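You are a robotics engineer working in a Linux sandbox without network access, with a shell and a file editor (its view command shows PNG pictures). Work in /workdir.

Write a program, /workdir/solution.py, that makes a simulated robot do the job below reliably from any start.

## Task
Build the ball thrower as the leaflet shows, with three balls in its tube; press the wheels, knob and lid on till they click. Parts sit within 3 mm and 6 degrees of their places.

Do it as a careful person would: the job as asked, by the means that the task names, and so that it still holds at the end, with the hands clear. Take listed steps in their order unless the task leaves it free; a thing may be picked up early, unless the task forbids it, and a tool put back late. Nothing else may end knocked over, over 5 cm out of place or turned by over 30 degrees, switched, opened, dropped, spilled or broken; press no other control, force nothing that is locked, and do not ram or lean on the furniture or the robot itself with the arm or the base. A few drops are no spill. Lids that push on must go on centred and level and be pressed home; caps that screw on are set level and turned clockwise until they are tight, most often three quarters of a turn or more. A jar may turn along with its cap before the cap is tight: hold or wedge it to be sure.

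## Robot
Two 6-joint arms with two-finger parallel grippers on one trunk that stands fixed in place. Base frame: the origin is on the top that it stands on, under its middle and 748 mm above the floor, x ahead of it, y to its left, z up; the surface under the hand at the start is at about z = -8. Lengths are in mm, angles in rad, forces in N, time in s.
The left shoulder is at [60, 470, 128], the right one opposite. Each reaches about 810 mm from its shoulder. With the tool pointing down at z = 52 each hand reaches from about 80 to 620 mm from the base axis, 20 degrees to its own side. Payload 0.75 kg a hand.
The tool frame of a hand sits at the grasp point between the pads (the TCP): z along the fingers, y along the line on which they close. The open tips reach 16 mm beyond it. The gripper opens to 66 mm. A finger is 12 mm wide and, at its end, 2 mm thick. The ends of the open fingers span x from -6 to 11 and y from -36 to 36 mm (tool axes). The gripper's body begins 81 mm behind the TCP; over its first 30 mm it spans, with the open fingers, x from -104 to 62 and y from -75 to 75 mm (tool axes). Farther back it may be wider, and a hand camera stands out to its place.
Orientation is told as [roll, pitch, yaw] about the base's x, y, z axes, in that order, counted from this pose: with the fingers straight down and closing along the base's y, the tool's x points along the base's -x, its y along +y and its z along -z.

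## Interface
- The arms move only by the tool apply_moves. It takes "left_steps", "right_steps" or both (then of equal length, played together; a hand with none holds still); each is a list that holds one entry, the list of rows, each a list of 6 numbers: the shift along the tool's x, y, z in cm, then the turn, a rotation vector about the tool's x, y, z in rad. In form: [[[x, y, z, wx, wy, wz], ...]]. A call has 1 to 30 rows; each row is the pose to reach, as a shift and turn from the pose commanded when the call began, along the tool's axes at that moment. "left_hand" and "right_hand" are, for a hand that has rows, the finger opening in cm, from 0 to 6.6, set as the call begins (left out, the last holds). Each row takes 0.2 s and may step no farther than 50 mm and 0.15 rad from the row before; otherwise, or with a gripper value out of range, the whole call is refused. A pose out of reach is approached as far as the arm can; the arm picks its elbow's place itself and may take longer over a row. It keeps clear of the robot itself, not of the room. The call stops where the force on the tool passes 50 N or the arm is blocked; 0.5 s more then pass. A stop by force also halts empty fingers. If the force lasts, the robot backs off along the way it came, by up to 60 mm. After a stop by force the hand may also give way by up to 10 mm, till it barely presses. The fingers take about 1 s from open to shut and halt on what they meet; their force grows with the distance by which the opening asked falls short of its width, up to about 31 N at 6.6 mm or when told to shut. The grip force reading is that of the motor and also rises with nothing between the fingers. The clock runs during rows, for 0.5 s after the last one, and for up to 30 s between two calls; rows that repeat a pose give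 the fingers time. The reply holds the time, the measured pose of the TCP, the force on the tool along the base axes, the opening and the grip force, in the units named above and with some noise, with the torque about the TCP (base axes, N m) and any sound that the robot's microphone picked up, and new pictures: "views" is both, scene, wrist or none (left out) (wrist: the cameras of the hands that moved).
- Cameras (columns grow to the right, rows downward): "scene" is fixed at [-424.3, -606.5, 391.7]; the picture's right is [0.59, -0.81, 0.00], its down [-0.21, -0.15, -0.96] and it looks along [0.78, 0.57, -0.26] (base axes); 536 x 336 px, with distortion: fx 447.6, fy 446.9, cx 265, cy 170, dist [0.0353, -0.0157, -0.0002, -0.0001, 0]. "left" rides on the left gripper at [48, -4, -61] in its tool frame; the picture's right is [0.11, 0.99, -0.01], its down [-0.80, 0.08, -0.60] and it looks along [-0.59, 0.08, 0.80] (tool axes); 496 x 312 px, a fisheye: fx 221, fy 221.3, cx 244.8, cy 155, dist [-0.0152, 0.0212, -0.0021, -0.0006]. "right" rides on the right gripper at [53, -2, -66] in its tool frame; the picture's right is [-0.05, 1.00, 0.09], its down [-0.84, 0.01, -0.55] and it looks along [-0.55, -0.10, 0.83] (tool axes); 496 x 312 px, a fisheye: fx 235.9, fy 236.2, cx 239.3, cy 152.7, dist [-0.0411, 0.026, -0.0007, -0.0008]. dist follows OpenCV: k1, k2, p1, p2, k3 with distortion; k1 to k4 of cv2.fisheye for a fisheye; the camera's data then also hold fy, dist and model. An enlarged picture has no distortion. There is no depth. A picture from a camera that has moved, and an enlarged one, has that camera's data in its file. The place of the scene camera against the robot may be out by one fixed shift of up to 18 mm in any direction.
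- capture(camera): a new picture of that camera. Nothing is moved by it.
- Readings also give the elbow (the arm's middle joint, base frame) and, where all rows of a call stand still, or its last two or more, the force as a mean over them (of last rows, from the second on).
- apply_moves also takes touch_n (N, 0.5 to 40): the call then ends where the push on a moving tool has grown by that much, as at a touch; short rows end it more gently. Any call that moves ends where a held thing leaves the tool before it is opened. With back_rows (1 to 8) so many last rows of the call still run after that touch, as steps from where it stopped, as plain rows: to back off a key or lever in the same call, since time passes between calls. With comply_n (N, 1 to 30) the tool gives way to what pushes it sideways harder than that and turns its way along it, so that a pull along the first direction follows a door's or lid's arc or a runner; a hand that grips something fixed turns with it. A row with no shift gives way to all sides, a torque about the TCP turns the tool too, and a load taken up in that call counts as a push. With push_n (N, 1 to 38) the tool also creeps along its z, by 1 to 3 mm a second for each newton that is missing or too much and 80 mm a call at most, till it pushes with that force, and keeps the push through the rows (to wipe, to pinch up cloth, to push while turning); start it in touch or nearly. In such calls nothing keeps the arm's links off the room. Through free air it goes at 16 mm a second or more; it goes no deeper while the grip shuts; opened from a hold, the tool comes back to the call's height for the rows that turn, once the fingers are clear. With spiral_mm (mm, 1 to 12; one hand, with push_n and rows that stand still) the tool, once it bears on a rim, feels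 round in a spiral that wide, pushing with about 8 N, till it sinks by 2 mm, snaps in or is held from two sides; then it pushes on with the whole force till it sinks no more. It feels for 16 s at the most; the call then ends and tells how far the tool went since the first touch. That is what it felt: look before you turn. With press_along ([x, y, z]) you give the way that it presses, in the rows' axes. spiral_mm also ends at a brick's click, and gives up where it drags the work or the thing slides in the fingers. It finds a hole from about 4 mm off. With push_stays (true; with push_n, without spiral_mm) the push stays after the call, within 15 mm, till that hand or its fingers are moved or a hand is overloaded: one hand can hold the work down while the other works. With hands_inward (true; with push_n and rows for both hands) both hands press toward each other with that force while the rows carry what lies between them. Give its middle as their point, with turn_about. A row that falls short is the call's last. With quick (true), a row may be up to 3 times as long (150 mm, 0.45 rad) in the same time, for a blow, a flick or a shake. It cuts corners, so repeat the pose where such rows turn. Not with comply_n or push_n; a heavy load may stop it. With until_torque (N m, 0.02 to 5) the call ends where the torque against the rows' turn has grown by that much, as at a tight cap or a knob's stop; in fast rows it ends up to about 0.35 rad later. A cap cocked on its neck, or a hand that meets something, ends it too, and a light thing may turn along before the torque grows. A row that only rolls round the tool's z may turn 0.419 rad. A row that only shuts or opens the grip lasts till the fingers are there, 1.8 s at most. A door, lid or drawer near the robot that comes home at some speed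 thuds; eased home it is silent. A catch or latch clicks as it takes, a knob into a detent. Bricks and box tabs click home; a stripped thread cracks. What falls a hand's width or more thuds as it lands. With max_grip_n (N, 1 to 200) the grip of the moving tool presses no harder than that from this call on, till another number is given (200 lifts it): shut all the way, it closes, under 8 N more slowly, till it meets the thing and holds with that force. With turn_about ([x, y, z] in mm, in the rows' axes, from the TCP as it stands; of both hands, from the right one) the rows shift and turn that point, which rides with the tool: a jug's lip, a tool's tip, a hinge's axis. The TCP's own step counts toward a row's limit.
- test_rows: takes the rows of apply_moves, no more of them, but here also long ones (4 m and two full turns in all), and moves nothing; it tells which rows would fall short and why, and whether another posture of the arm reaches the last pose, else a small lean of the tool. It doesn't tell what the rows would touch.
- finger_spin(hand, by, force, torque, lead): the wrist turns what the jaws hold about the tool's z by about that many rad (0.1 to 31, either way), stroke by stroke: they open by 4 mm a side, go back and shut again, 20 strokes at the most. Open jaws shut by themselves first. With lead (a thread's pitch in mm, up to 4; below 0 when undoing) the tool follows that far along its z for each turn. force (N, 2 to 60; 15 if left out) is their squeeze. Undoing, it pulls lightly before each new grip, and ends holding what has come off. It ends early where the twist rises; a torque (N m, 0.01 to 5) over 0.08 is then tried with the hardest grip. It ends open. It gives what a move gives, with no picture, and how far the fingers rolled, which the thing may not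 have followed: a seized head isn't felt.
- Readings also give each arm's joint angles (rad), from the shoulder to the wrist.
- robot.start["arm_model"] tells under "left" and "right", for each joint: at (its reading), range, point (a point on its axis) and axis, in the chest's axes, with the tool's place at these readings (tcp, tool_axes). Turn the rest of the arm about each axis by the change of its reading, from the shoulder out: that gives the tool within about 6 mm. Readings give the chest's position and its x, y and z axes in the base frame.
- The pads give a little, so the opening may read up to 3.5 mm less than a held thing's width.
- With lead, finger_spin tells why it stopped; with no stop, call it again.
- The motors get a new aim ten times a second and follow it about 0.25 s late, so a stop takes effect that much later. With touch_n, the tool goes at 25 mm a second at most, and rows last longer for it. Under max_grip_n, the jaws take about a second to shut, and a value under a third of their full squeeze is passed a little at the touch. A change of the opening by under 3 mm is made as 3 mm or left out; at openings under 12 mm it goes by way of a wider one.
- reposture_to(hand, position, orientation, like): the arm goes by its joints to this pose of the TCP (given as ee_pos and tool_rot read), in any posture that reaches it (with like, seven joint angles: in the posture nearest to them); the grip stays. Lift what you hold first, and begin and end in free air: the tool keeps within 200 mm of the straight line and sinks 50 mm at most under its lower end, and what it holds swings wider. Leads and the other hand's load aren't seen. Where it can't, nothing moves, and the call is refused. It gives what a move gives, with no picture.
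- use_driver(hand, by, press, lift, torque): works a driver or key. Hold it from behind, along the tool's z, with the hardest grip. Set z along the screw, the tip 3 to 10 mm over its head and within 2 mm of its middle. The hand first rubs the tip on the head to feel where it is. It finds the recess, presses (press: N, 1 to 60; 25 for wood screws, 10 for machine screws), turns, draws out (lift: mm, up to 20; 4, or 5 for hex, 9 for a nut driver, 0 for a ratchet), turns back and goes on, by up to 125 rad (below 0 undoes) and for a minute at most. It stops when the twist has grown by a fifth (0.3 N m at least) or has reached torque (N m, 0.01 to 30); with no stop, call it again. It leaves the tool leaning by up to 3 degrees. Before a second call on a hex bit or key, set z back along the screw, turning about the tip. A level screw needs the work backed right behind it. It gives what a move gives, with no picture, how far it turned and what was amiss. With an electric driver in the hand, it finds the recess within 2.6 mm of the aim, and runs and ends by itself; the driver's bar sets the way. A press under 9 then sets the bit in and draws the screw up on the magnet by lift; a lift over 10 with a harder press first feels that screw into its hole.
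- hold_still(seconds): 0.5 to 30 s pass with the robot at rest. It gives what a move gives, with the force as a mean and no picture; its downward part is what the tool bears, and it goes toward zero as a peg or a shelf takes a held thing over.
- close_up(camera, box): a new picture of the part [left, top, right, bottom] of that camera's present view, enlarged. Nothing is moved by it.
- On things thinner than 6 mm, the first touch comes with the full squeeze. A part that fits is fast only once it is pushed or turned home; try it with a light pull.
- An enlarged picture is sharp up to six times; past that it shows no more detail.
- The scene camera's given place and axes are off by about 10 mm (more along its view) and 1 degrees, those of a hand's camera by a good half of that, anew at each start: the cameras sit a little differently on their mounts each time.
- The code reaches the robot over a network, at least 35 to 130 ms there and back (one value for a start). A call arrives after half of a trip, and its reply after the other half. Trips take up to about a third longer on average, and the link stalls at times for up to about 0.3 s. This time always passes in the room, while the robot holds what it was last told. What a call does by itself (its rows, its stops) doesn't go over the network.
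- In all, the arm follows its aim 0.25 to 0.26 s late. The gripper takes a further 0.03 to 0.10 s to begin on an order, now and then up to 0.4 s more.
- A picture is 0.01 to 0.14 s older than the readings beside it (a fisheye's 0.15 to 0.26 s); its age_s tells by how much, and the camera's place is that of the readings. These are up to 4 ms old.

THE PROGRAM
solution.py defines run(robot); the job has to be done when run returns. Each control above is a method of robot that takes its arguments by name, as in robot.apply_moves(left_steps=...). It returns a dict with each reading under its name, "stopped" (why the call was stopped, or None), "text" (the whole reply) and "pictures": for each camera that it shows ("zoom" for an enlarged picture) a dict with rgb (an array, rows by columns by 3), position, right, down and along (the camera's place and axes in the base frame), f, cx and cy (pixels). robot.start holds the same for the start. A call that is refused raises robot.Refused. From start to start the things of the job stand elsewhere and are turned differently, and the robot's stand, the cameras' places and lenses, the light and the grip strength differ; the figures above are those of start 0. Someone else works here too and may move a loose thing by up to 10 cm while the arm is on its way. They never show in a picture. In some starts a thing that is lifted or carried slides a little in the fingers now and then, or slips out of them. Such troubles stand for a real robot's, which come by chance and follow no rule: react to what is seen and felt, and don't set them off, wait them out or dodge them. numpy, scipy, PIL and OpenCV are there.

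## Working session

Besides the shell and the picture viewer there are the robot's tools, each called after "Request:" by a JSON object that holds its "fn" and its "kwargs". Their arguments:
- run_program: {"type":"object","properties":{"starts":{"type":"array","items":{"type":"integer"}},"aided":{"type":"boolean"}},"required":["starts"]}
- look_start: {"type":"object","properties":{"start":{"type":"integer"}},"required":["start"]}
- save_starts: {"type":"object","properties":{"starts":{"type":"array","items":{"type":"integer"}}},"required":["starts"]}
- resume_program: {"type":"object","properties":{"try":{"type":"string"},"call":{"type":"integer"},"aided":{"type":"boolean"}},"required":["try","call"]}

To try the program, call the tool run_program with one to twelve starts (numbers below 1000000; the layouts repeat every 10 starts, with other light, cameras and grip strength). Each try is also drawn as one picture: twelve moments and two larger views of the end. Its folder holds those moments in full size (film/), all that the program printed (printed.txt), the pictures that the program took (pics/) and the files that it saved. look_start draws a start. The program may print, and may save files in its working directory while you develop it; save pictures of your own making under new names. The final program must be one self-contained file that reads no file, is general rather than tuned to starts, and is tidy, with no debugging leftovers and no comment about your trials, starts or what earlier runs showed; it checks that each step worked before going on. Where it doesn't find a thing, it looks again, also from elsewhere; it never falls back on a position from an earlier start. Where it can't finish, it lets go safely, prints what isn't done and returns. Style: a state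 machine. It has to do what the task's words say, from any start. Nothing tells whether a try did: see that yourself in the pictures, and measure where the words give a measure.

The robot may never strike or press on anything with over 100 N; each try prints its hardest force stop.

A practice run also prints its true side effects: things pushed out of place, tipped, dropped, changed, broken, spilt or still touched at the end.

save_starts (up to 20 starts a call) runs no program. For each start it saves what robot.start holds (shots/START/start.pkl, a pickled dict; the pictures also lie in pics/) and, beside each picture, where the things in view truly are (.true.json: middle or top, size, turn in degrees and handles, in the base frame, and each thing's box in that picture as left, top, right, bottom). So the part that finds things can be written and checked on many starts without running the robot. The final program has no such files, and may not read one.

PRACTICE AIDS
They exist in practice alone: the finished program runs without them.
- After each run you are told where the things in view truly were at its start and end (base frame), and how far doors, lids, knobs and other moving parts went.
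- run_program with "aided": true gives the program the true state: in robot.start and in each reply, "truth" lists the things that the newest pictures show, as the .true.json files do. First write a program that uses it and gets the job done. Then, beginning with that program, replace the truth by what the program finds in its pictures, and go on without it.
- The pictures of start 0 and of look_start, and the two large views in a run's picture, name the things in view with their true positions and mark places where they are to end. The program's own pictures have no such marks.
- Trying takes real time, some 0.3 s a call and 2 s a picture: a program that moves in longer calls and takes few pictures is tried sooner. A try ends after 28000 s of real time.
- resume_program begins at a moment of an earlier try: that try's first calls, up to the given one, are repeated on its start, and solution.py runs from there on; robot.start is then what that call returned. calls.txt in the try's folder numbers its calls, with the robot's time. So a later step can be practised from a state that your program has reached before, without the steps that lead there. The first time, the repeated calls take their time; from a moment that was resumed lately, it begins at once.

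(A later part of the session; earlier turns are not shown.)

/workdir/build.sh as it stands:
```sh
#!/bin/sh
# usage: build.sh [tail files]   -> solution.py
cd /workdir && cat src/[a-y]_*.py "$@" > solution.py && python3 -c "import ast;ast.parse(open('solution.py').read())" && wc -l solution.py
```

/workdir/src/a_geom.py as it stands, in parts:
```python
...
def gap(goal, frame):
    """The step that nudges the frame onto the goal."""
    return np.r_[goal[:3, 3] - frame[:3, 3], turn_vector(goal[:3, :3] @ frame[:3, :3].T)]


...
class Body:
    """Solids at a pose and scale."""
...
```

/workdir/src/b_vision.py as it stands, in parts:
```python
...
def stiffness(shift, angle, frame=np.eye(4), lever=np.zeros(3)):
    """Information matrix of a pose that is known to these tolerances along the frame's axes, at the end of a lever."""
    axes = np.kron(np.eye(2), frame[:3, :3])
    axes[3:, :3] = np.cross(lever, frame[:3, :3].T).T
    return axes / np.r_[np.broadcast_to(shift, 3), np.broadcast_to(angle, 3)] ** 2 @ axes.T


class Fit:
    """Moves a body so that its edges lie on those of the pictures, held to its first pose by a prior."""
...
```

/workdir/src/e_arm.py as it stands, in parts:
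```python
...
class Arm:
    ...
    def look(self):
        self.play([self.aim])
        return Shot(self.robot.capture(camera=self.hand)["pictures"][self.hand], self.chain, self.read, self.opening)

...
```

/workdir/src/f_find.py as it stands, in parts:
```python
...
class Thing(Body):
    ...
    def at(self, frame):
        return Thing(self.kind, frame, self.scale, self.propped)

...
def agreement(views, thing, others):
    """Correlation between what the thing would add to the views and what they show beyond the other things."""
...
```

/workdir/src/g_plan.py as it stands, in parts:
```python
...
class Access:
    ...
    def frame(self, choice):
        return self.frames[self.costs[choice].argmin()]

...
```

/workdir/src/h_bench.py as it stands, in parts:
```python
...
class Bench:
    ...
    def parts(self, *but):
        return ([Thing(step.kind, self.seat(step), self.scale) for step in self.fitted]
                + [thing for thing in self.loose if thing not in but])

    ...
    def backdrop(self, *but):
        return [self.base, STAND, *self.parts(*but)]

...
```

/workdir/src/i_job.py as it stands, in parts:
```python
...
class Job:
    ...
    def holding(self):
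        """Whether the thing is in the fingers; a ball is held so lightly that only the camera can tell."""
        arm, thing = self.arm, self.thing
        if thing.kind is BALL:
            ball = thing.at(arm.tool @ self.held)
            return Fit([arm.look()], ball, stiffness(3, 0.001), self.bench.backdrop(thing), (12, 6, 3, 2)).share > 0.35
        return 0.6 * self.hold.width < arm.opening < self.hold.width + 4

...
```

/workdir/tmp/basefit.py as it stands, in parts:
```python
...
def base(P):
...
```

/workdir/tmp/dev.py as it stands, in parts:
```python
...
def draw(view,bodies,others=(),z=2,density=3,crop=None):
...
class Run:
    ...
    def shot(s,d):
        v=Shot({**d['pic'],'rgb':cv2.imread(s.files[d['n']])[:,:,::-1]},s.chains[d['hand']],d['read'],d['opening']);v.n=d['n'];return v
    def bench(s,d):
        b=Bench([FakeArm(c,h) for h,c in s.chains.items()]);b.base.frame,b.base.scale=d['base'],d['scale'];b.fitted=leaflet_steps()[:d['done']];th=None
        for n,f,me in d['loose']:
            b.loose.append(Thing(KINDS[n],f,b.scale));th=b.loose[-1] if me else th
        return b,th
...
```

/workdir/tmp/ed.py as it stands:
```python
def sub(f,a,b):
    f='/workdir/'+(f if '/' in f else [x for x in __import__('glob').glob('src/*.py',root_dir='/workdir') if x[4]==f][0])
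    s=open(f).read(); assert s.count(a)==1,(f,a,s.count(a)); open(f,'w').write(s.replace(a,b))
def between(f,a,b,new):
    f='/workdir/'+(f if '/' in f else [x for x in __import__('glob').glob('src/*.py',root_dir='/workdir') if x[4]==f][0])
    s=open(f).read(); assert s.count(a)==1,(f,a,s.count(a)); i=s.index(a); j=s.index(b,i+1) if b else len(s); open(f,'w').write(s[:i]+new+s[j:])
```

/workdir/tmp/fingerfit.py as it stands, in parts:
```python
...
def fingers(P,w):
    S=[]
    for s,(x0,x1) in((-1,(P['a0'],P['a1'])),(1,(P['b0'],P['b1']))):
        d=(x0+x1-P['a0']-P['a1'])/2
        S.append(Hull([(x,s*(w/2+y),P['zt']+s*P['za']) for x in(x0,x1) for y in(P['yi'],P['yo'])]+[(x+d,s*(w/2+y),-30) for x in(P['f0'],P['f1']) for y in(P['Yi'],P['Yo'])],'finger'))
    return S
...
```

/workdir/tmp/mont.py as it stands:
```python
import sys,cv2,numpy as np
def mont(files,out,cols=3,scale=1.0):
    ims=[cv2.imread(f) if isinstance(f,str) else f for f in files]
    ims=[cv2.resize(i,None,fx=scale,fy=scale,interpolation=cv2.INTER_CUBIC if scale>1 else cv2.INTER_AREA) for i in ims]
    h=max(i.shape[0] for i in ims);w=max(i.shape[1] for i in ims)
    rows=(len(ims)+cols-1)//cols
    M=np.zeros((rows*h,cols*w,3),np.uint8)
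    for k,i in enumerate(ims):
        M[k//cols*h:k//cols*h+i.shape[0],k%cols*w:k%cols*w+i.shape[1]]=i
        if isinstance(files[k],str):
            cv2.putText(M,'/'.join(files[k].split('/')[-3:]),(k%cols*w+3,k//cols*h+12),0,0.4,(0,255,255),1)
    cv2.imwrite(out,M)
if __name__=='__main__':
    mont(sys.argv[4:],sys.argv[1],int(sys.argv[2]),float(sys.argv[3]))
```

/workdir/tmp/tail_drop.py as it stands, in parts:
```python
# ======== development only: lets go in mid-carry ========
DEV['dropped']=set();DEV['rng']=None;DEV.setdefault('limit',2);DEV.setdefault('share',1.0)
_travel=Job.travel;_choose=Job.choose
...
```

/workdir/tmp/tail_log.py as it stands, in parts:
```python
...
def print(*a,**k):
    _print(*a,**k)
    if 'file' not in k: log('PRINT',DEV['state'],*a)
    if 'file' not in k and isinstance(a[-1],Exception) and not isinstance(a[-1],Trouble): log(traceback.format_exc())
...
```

```bash
cd /workdir && sed -n '70,120p' tmp/dev.py; cat src/b_vision.py
```

```text
    def __init__(s,name):
        s.dir=glob.glob(f'/workdir/runs/{name}')[0];s.S,s.start=pickle.load(open(s.dir+'/log.pkl','rb'))
        s.chains={h:Chain(s.start,h) for h in('left','right')}
        caps=[int(l.split()[0]) for l in open(s.dir+'/calls.txt') if 'capture' in l]
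        fs=sorted([f for f in glob.glob(s.dir+'/pics/*.png') if '/000_' not in f],key=lambda f:int(os.path.basename(f).split('_')[0]))
        s.files=dict(zip(caps[::-1],fs[::-1]))
        for d in s.S: s.chains[d['hand']].offsets,s.chains[d['hand']].mount=d['offsets'],d['mount']
    def shot(s,d):
        v=Shot({**d['pic'],'rgb':cv2.imread(s.files[d['n']])[:,:,::-1]},s.chains[d['hand']],d['read'],d['opening']);v.n=d['n'];return v
    def bench(s,d):
        b=Bench([FakeArm(c,h) for h,c in s.chains.items()]);b.base.frame,b.base.scale=d['base'],d['scale'];b.fitted=leaflet_steps()[:d['done']];th=None
        for n,f,me in d['loose']:
            b.loose.append(Thing(KINDS[n],f,b.scale));th=b.loose[-1] if me else th
        return b,th
    def survey(s,rnd=0):
        D=[d for d in s.S if d['state']=='survey' and d['round']==rnd];nxt=s.S[min([d is D[-1] for d in s.S].index(True)+1,len(s.S)-1)]
        T={(t['name'],tuple(t['centre'])):t for d in D for t in d['truth'] or []}
        return [s.shot(d) for d in D],s.bench(nxt)[0],list(T.values())
# ---------------------------------------------------------------- pictures and edge fitting

def tone(rgb):
    """Colour on a log scale, with brightness counting less than hue."""
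    level = np.log(rgb + 14)
    return level - 0.6 * level.mean(-1, keepdims=True)


TONES = tone(PALETTE)


def sample(image, pixels):
    grid = pixels.reshape(-1, pixels.shape[-2], 2).astype(np.float32)
    found = cv2.remap(image, grid, None, cv2.INTER_LINEAR, borderMode=cv2.BORDER_REPLICATE)
    return found.reshape(pixels.shape[:-1] + image.shape[2:])


class View:
    """A picture with its lens and the pose of its camera."""

    def __init__(self, picture, frame=None):
        self.rgb = np.asarray(picture["rgb"], np.float32)
        self.smooth = cv2.GaussianBlur(self.rgb, (0, 0), 0.7)
        self.focal = np.array([picture["f"], picture.get("fy", picture["f"])], float)
        self.fisheye = np.asarray(picture["dist"], float) if picture.get("model") == "fisheye" else None
        self.centre = np.array([picture["cx"], picture["cy"]], float) - (0.0 if self.fisheye is None else 0.5)
        self.size = np.array(self.rgb.shape[1::-1])
        self.told = np.eye(4)
        left, _, right = np.linalg.svd(np.array([picture["right"], picture["down"], picture["along"]], float).T)
        self.told[:3, :3], self.told[:3, 3] = left @ right, picture["position"]
        self.frame = self.told if frame is None else frame
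        self.fingers = []

    @property
    def eye(self):
        return self.frame[:3, 3]

    def bent(self, angle):
        return angle * (1 + sum(k * angle ** (2 * n + 2) for n, k in enumerate(self.fisheye)))

    def project(self, points):
        local = apply(inverse(self.frame), points)
        if self.fisheye is None:
            return local[..., :2] / np.maximum(local[..., 2:], 1e-3) * self.focal + self.centre
        angle = np.minimum(np.arctan2(norm(local[..., :2]), local[..., 2]), 1.6)
        return unit(local[..., :2]) * self.bent(angle)[..., None] * self.focal + self.centre

    def rays(self, pixels):
        flat = (np.asarray(pixels, float) - self.centre) / self.focal
        if self.fisheye is None:
            angle = np.arctan(norm(flat))
        else:
            angles = np.linspace(0, 1.5, 151)
            angle = np.interp(norm(flat), self.bent(angles), angles)
        local = np.concatenate([unit(flat) * np.sin(angle)[..., None], np.cos(angle)[..., None]], -1)
        return local @ self.frame[:3, :3].T

    def shows(self, pixels, margin=3.0):
        inside = ((pixels > margin) & (pixels < self.size - 1 - margin)).all(-1)
        if self.fisheye is None:
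            return inside
        return inside & (norm(pixels - self.centre) < 0.485 * self.size[0] - margin)

    def colours(self, pixels):
        return sample(self.smooth, pixels)

    def tones(self):
        """The picture's tones, balanced so that its commonest pale colour is the table's."""
        colours = self.smooth[::4, ::4].reshape(-1, 3)
        pale = colours[colours.min(1) >= 0.6 * np.percentile(colours.min(1), 95)]
        return tone(self.smooth * COLOURS["table"] / np.maximum(np.median(pale, 0), 1)).astype(np.float32)

    def likeness(self, paint):
        return np.clip(1 - norm(self.tones - TONES[paint]) / norm(TONES[paint] - TONES[0]), 0, 1).astype(np.float32)


class Outline:
    """Points on the edges of a body that a view should show, with the change of colour expected across each."""

    def __init__(self, view, body, others=(), density=5.0):
        self.view = view
        eye = view.eye
        spacing = density * max(norm(eye - body.frame[:3, 3]), 60) / view.focal[0] / body.scale
        edges = [solid.edges(body.local(eye), spacing) for solid in body.solids]
        local, ways = (np.vstack(column) for column in zip(*edges))
        points = body.world(local)
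        pixels = view.project(points)
        index = np.flatnonzero(view.shows(pixels))
        points, pixels, ways = points[index], pixels[index], ways[index] @ body.frame[:3, :3].T
        aside = np.cross(ways, unit(points - eye))
        end_on = norm(aside) < 0.2
        aside = unit(aside) * 0.02
        rays = unit(np.r_[points + aside, points - aside] - eye)
        depth, paint, normal, owner = (np.array(np.split(found, 2)) for found in cast([body, *others, *view.fingers], eye, rays))
        seen = (depth.min(0) > norm(points - eye) - 1.5) & (owner == 0).any(0) & ~end_on
        seen &= np.abs(depth - norm(points - eye)).min(0) < 1.5
        change = PALETTE[paint[0]] - PALETTE[paint[1]]
        faint = norm(change) < 40
        crease = ((normal[0] * normal[1]).sum(1) < 0.8) | (np.abs(depth[0] - depth[1]) > 4)
        shaded = ((paint == PAINT["white"]) & (normal[..., 2] < 0.5)).any(0) & (paint == PAINT["table"]).any(0)
        shiny = np.isin(paint, (PAINT["steel"], PAINT["mirror"])).any(0) & (paint != PAINT["black"]).all(0)
        seen &= ~faint | (crease & body.creases)
        seen &= (paint != PAINT["ring"]).all(0) | np.isin(paint, PALE).any(0)
        along = unit(view.project(points + ways * 0.1) - pixels)
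        across = along[:, ::-1] * (1, -1)
        across *= np.sign(((view.project(points + aside) - pixels) * across).sum(1))[:, None]
        self.index, self.local, self.across = index[seen], local[index[seen]], across[seen]
        self.change, self.either = unit(change[seen]), (faint | shaded | shiny)[seen]
        self.paint = paint[:, seen]

    def search(self, pixels, span):
        """Shift across each point to the picture's edge, and that edge's strength."""
        if not len(pixels):
            return np.zeros(0), np.zeros(0)
        steps = np.arange(-span - 2, span + 3.0)
        line = pixels[:, None] + self.across[:, None] * steps[:, None]
        along = (self.across[:, ::-1] * (1, -1))[:, None]
        profile = sum(self.view.colours(line + along * side) for side in (-1.3, 0, 1.3)) / 3
        slope = (profile[:, 2:] - profile[:, :-2]) / 2
        response = np.where(self.either[:, None], norm(slope), np.einsum("nsc,nc->ns", slope, self.change))
        before, here, after = response[:, :-2], response[:, 1:-1], response[:, 2:]
        peaks = np.where((here >= before) & (here > after) & self.view.shows(line[:, 2:-2], 1.0), here, 0)
        best = (np.sqrt(np.maximum(peaks, 0)) / (1 + (steps[2:-2] / span) ** 2)).argmax(1)
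        row = np.arange(len(pixels))
        a, b, c = before[row, best], here[row, best], after[row, best]
        shift = steps[2:-2][best] + np.clip(0.5 * (a - c) / np.minimum(a - 2 * b + c, -1e-6), -0.5, 0.5)
        return shift, np.maximum(peaks[row, best], 0)


def stiffness(shift, angle, frame=np.eye(4), lever=np.zeros(3)):
    """Information matrix of a pose that is known to these tolerances along the frame's axes, at the end of a lever."""
    axes = np.kron(np.eye(2), frame[:3, :3])
    axes[3:, :3] = np.cross(lever, frame[:3, :3].T).T
    return axes / np.r_[np.broadcast_to(shift, 3), np.broadcast_to(angle, 3)] ** 2 @ axes.T


class Fit:
    """Moves a body so that its edges lie on those of the pictures, held to its first pose by a prior."""

    def __init__(self, views, body, prior, others=(), spans=(10, 5, 3, 2), density=5.0, anchor=None):
        anchor = body.frame if anchor is None else anchor
        self.information, self.share, self.count, self.scatter = np.zeros((6, 6)), 0.0, 0, 9.0
        for span in spans:
            outlines = [Outline(view, body, others, density) for view in views]
            if sum(len(outline.local) for outline in outlines) < 8:
                break
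            for _ in range(2):
                self.improve(outlines, body, prior, anchor, span)
        self.frame = body.frame

    def improve(self, outlines, body, prior, anchor, span):
        rows, shifts, strengths = [], [], []
        for outline in outlines:
            points = body.world(outline.local)
            pixels = outline.view.project(points)
            moved = outline.view.project(points[:, None] + 0.01 * np.eye(3)) - pixels[:, None]
            slope = np.einsum("nkc,nc->nk", moved, outline.across) / 0.01
            rows.append(np.c_[slope, np.cross(points - body.frame[:3, 3], slope)])
            shift, strength = outline.search(pixels, span)
            shifts.append(shift)
            strengths.append(strength)
        rows, shifts, strengths = np.vstack(rows), np.concatenate(shifts), np.concatenate(strengths)
        trust = np.clip((strengths - 1.0) / 6.0, 0, 1)
        crowding = 1 / (1 + len(rows) / 150)
        step, width = np.zeros(6), max(0.7, 0.35 * span)
        for tolerance in (2 * width, width, width, width):
            weight = trust * crowding / (1 + ((shifts - rows @ step) / tolerance) ** 2) ** 2 / (0.7 * width) ** 2
            self.information = rows.T @ (rows * weight[:, None])
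            step = np.linalg.solve(self.information + prior, rows.T @ (weight * shifts) + prior @ gap(anchor, body.frame))
        body.frame = nudged(body.frame, step)
        miss = np.abs(shifts - rows @ step)
        good = (miss < 1.2) & (strengths > 2.0)
        self.share, self.count = good.mean(), int(good.sum())
        self.scatter = np.sqrt(np.mean(miss[good] ** 2)) if good.any() else 9.0
```

```bash
cd /workdir/tmp && cat > t12.py <<'EOF'
from dev import *
r=Run(sys.argv[1]);ims=[]
for n in map(int,sys.argv[2:]):
    d=[d for d in r.S if d['n']==n][0];b,th=r.bench(d);v=r.shot(d)
    if d['held'] is not None: th.frame=v.fingers[0].frame@d['held']
    seen=Body(b.base.solids,b.base.frame,b.scale);fit=Fit([v],seen,stiffness((5,5,2),(.008,.008,.03)),b.parts(),(10,5,3,2));print(fit.share,fit.count,gap(seen.frame,b.base.frame))
    ims.append(draw(v,[seen],b.parts(),density=5))
cv2.imwrite('o.png',np.vstack(ims))
EOF
python3 t12.py 031_start53 163; cd ..; cat runs/01[68]_start*/log.txt runs/0[23]*/log.txt 2>/dev/null| grep "fit base" | awk '{print $10}' | sort -n | awk '{a[NR]=$1} END{print NR, a[1],a[3],a[10],a[int(NR*.01)],a[int(NR*.05)],a[int(NR*.2)],a[int(NR*.5)]}'
```

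```text
992 0.50 0.58 0.62 0.62 0.68 0.75 0.81Traceback (most recent call last):
  File "/workdir/tmp/t12.py", line 4, in <module>
    d=[d for d in r.S if d['n']==n][0];b,th=r.bench(d);v=r.shot(d)
                                                         ~~~~~~^^^
  File "/workdir/tmp/dev.py", line 78, in shot
    v=Shot({**d['pic'],'rgb':cv2.imread(s.files[d['n']])[:,:,::-1]},s.chains[d['hand']],d['read'],d['opening']);v.n=d['n'];return v
                                        ~~~~~~~^^^^^^^^
KeyError: 163
```

View /workdir/tmp/o.png

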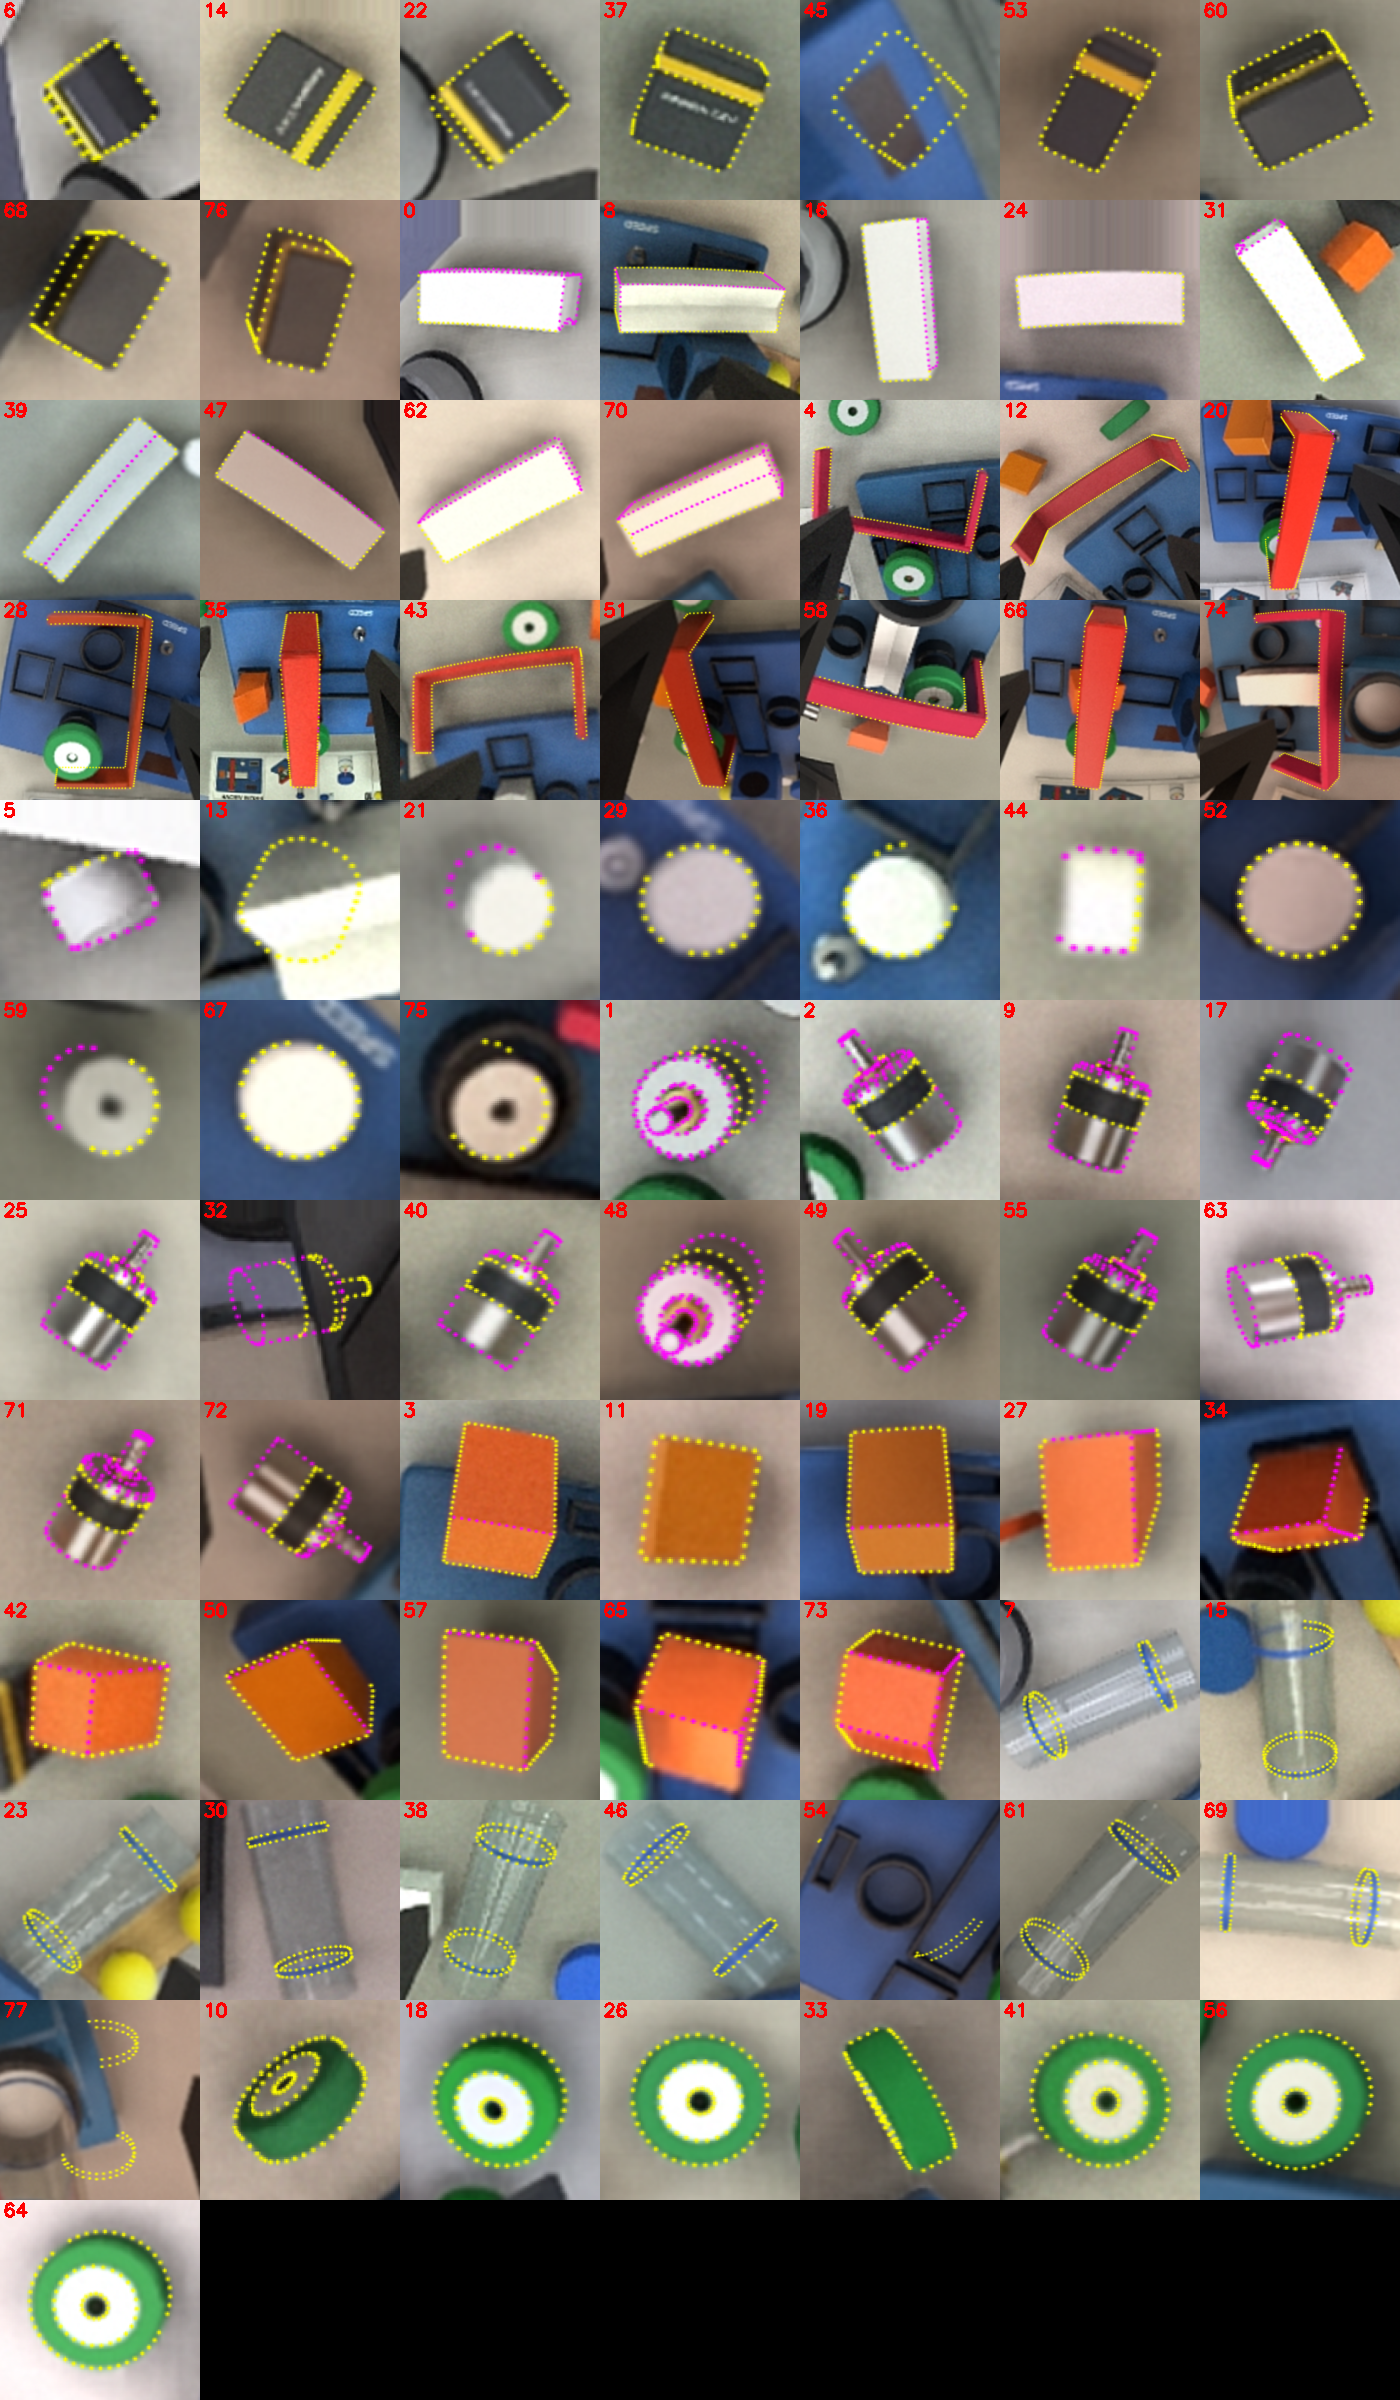

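```bash
cd /workdir/tmp && python3 - <<'EOF'
from ed import *
sub('tmp/dev.py',"s.files=dict(zip(caps[::-1],fs[::-1]))","s.files=dict(zip([c-caps[-1]+s.S[-1]['n'] for c in caps[::-1]],fs[::-1]))")
EOF
python3 t12.py 031_start53 163
```

```text
0.4957983193277311 59 [-0.25 -2.12  0.95 -0.   -0.   -0.  ]
```

View /workdir/tmp/o.png

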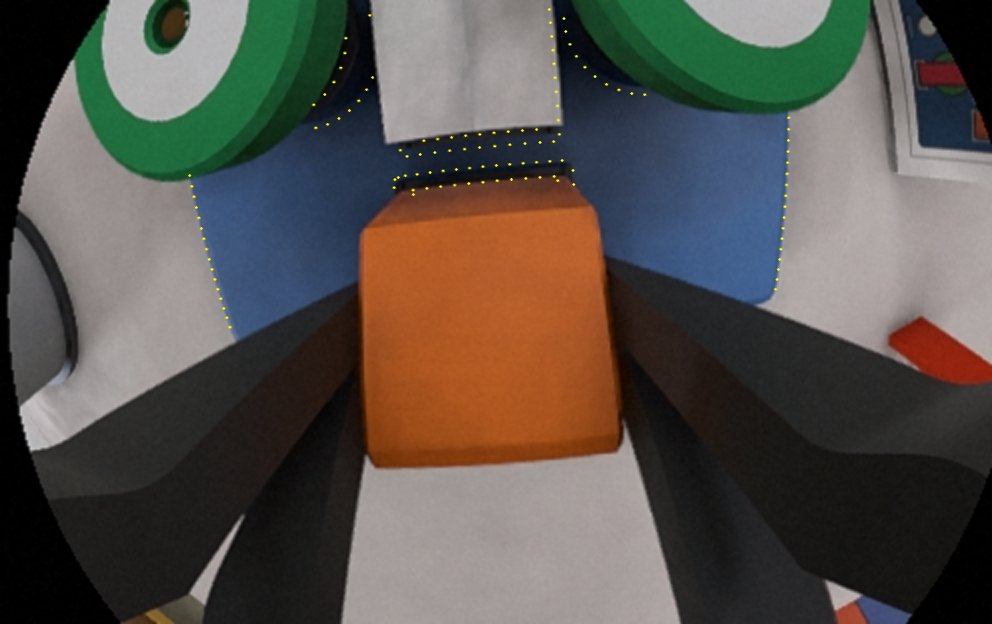

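```bash
cd /workdir && python3 - <<'EOF'
import sys;sys.path.insert(0,'/workdir/tmp')
from ed import *
sub('i',"""            ball = thing.at(arm.tool @ self.held)
            return Fit([arm.look()], ball, stiffness(3, 0.001), self.bench.backdrop(thing), (12, 6, 3, 2)).share > 0.35
""","""            shots, ball, others = [arm.look()], thing.at(arm.tool @ self.held), self.bench.backdrop(thing)
            Fit(shots, ball, stiffness(3, 0.001), others, (12, 6, 3, 2))
            return agreement(shots, ball, others) > 0.5
""")
sub('tmp/tail_drop.py',"DEV.setdefault('limit',2);DEV.setdefault('share',1.0)","DEV.setdefault('limit',5);DEV.setdefault('share',0.42)")
EOF
./build.sh tmp/tail_log.py tmp/tail_drop.py
```

```text
1980 solution.py
```

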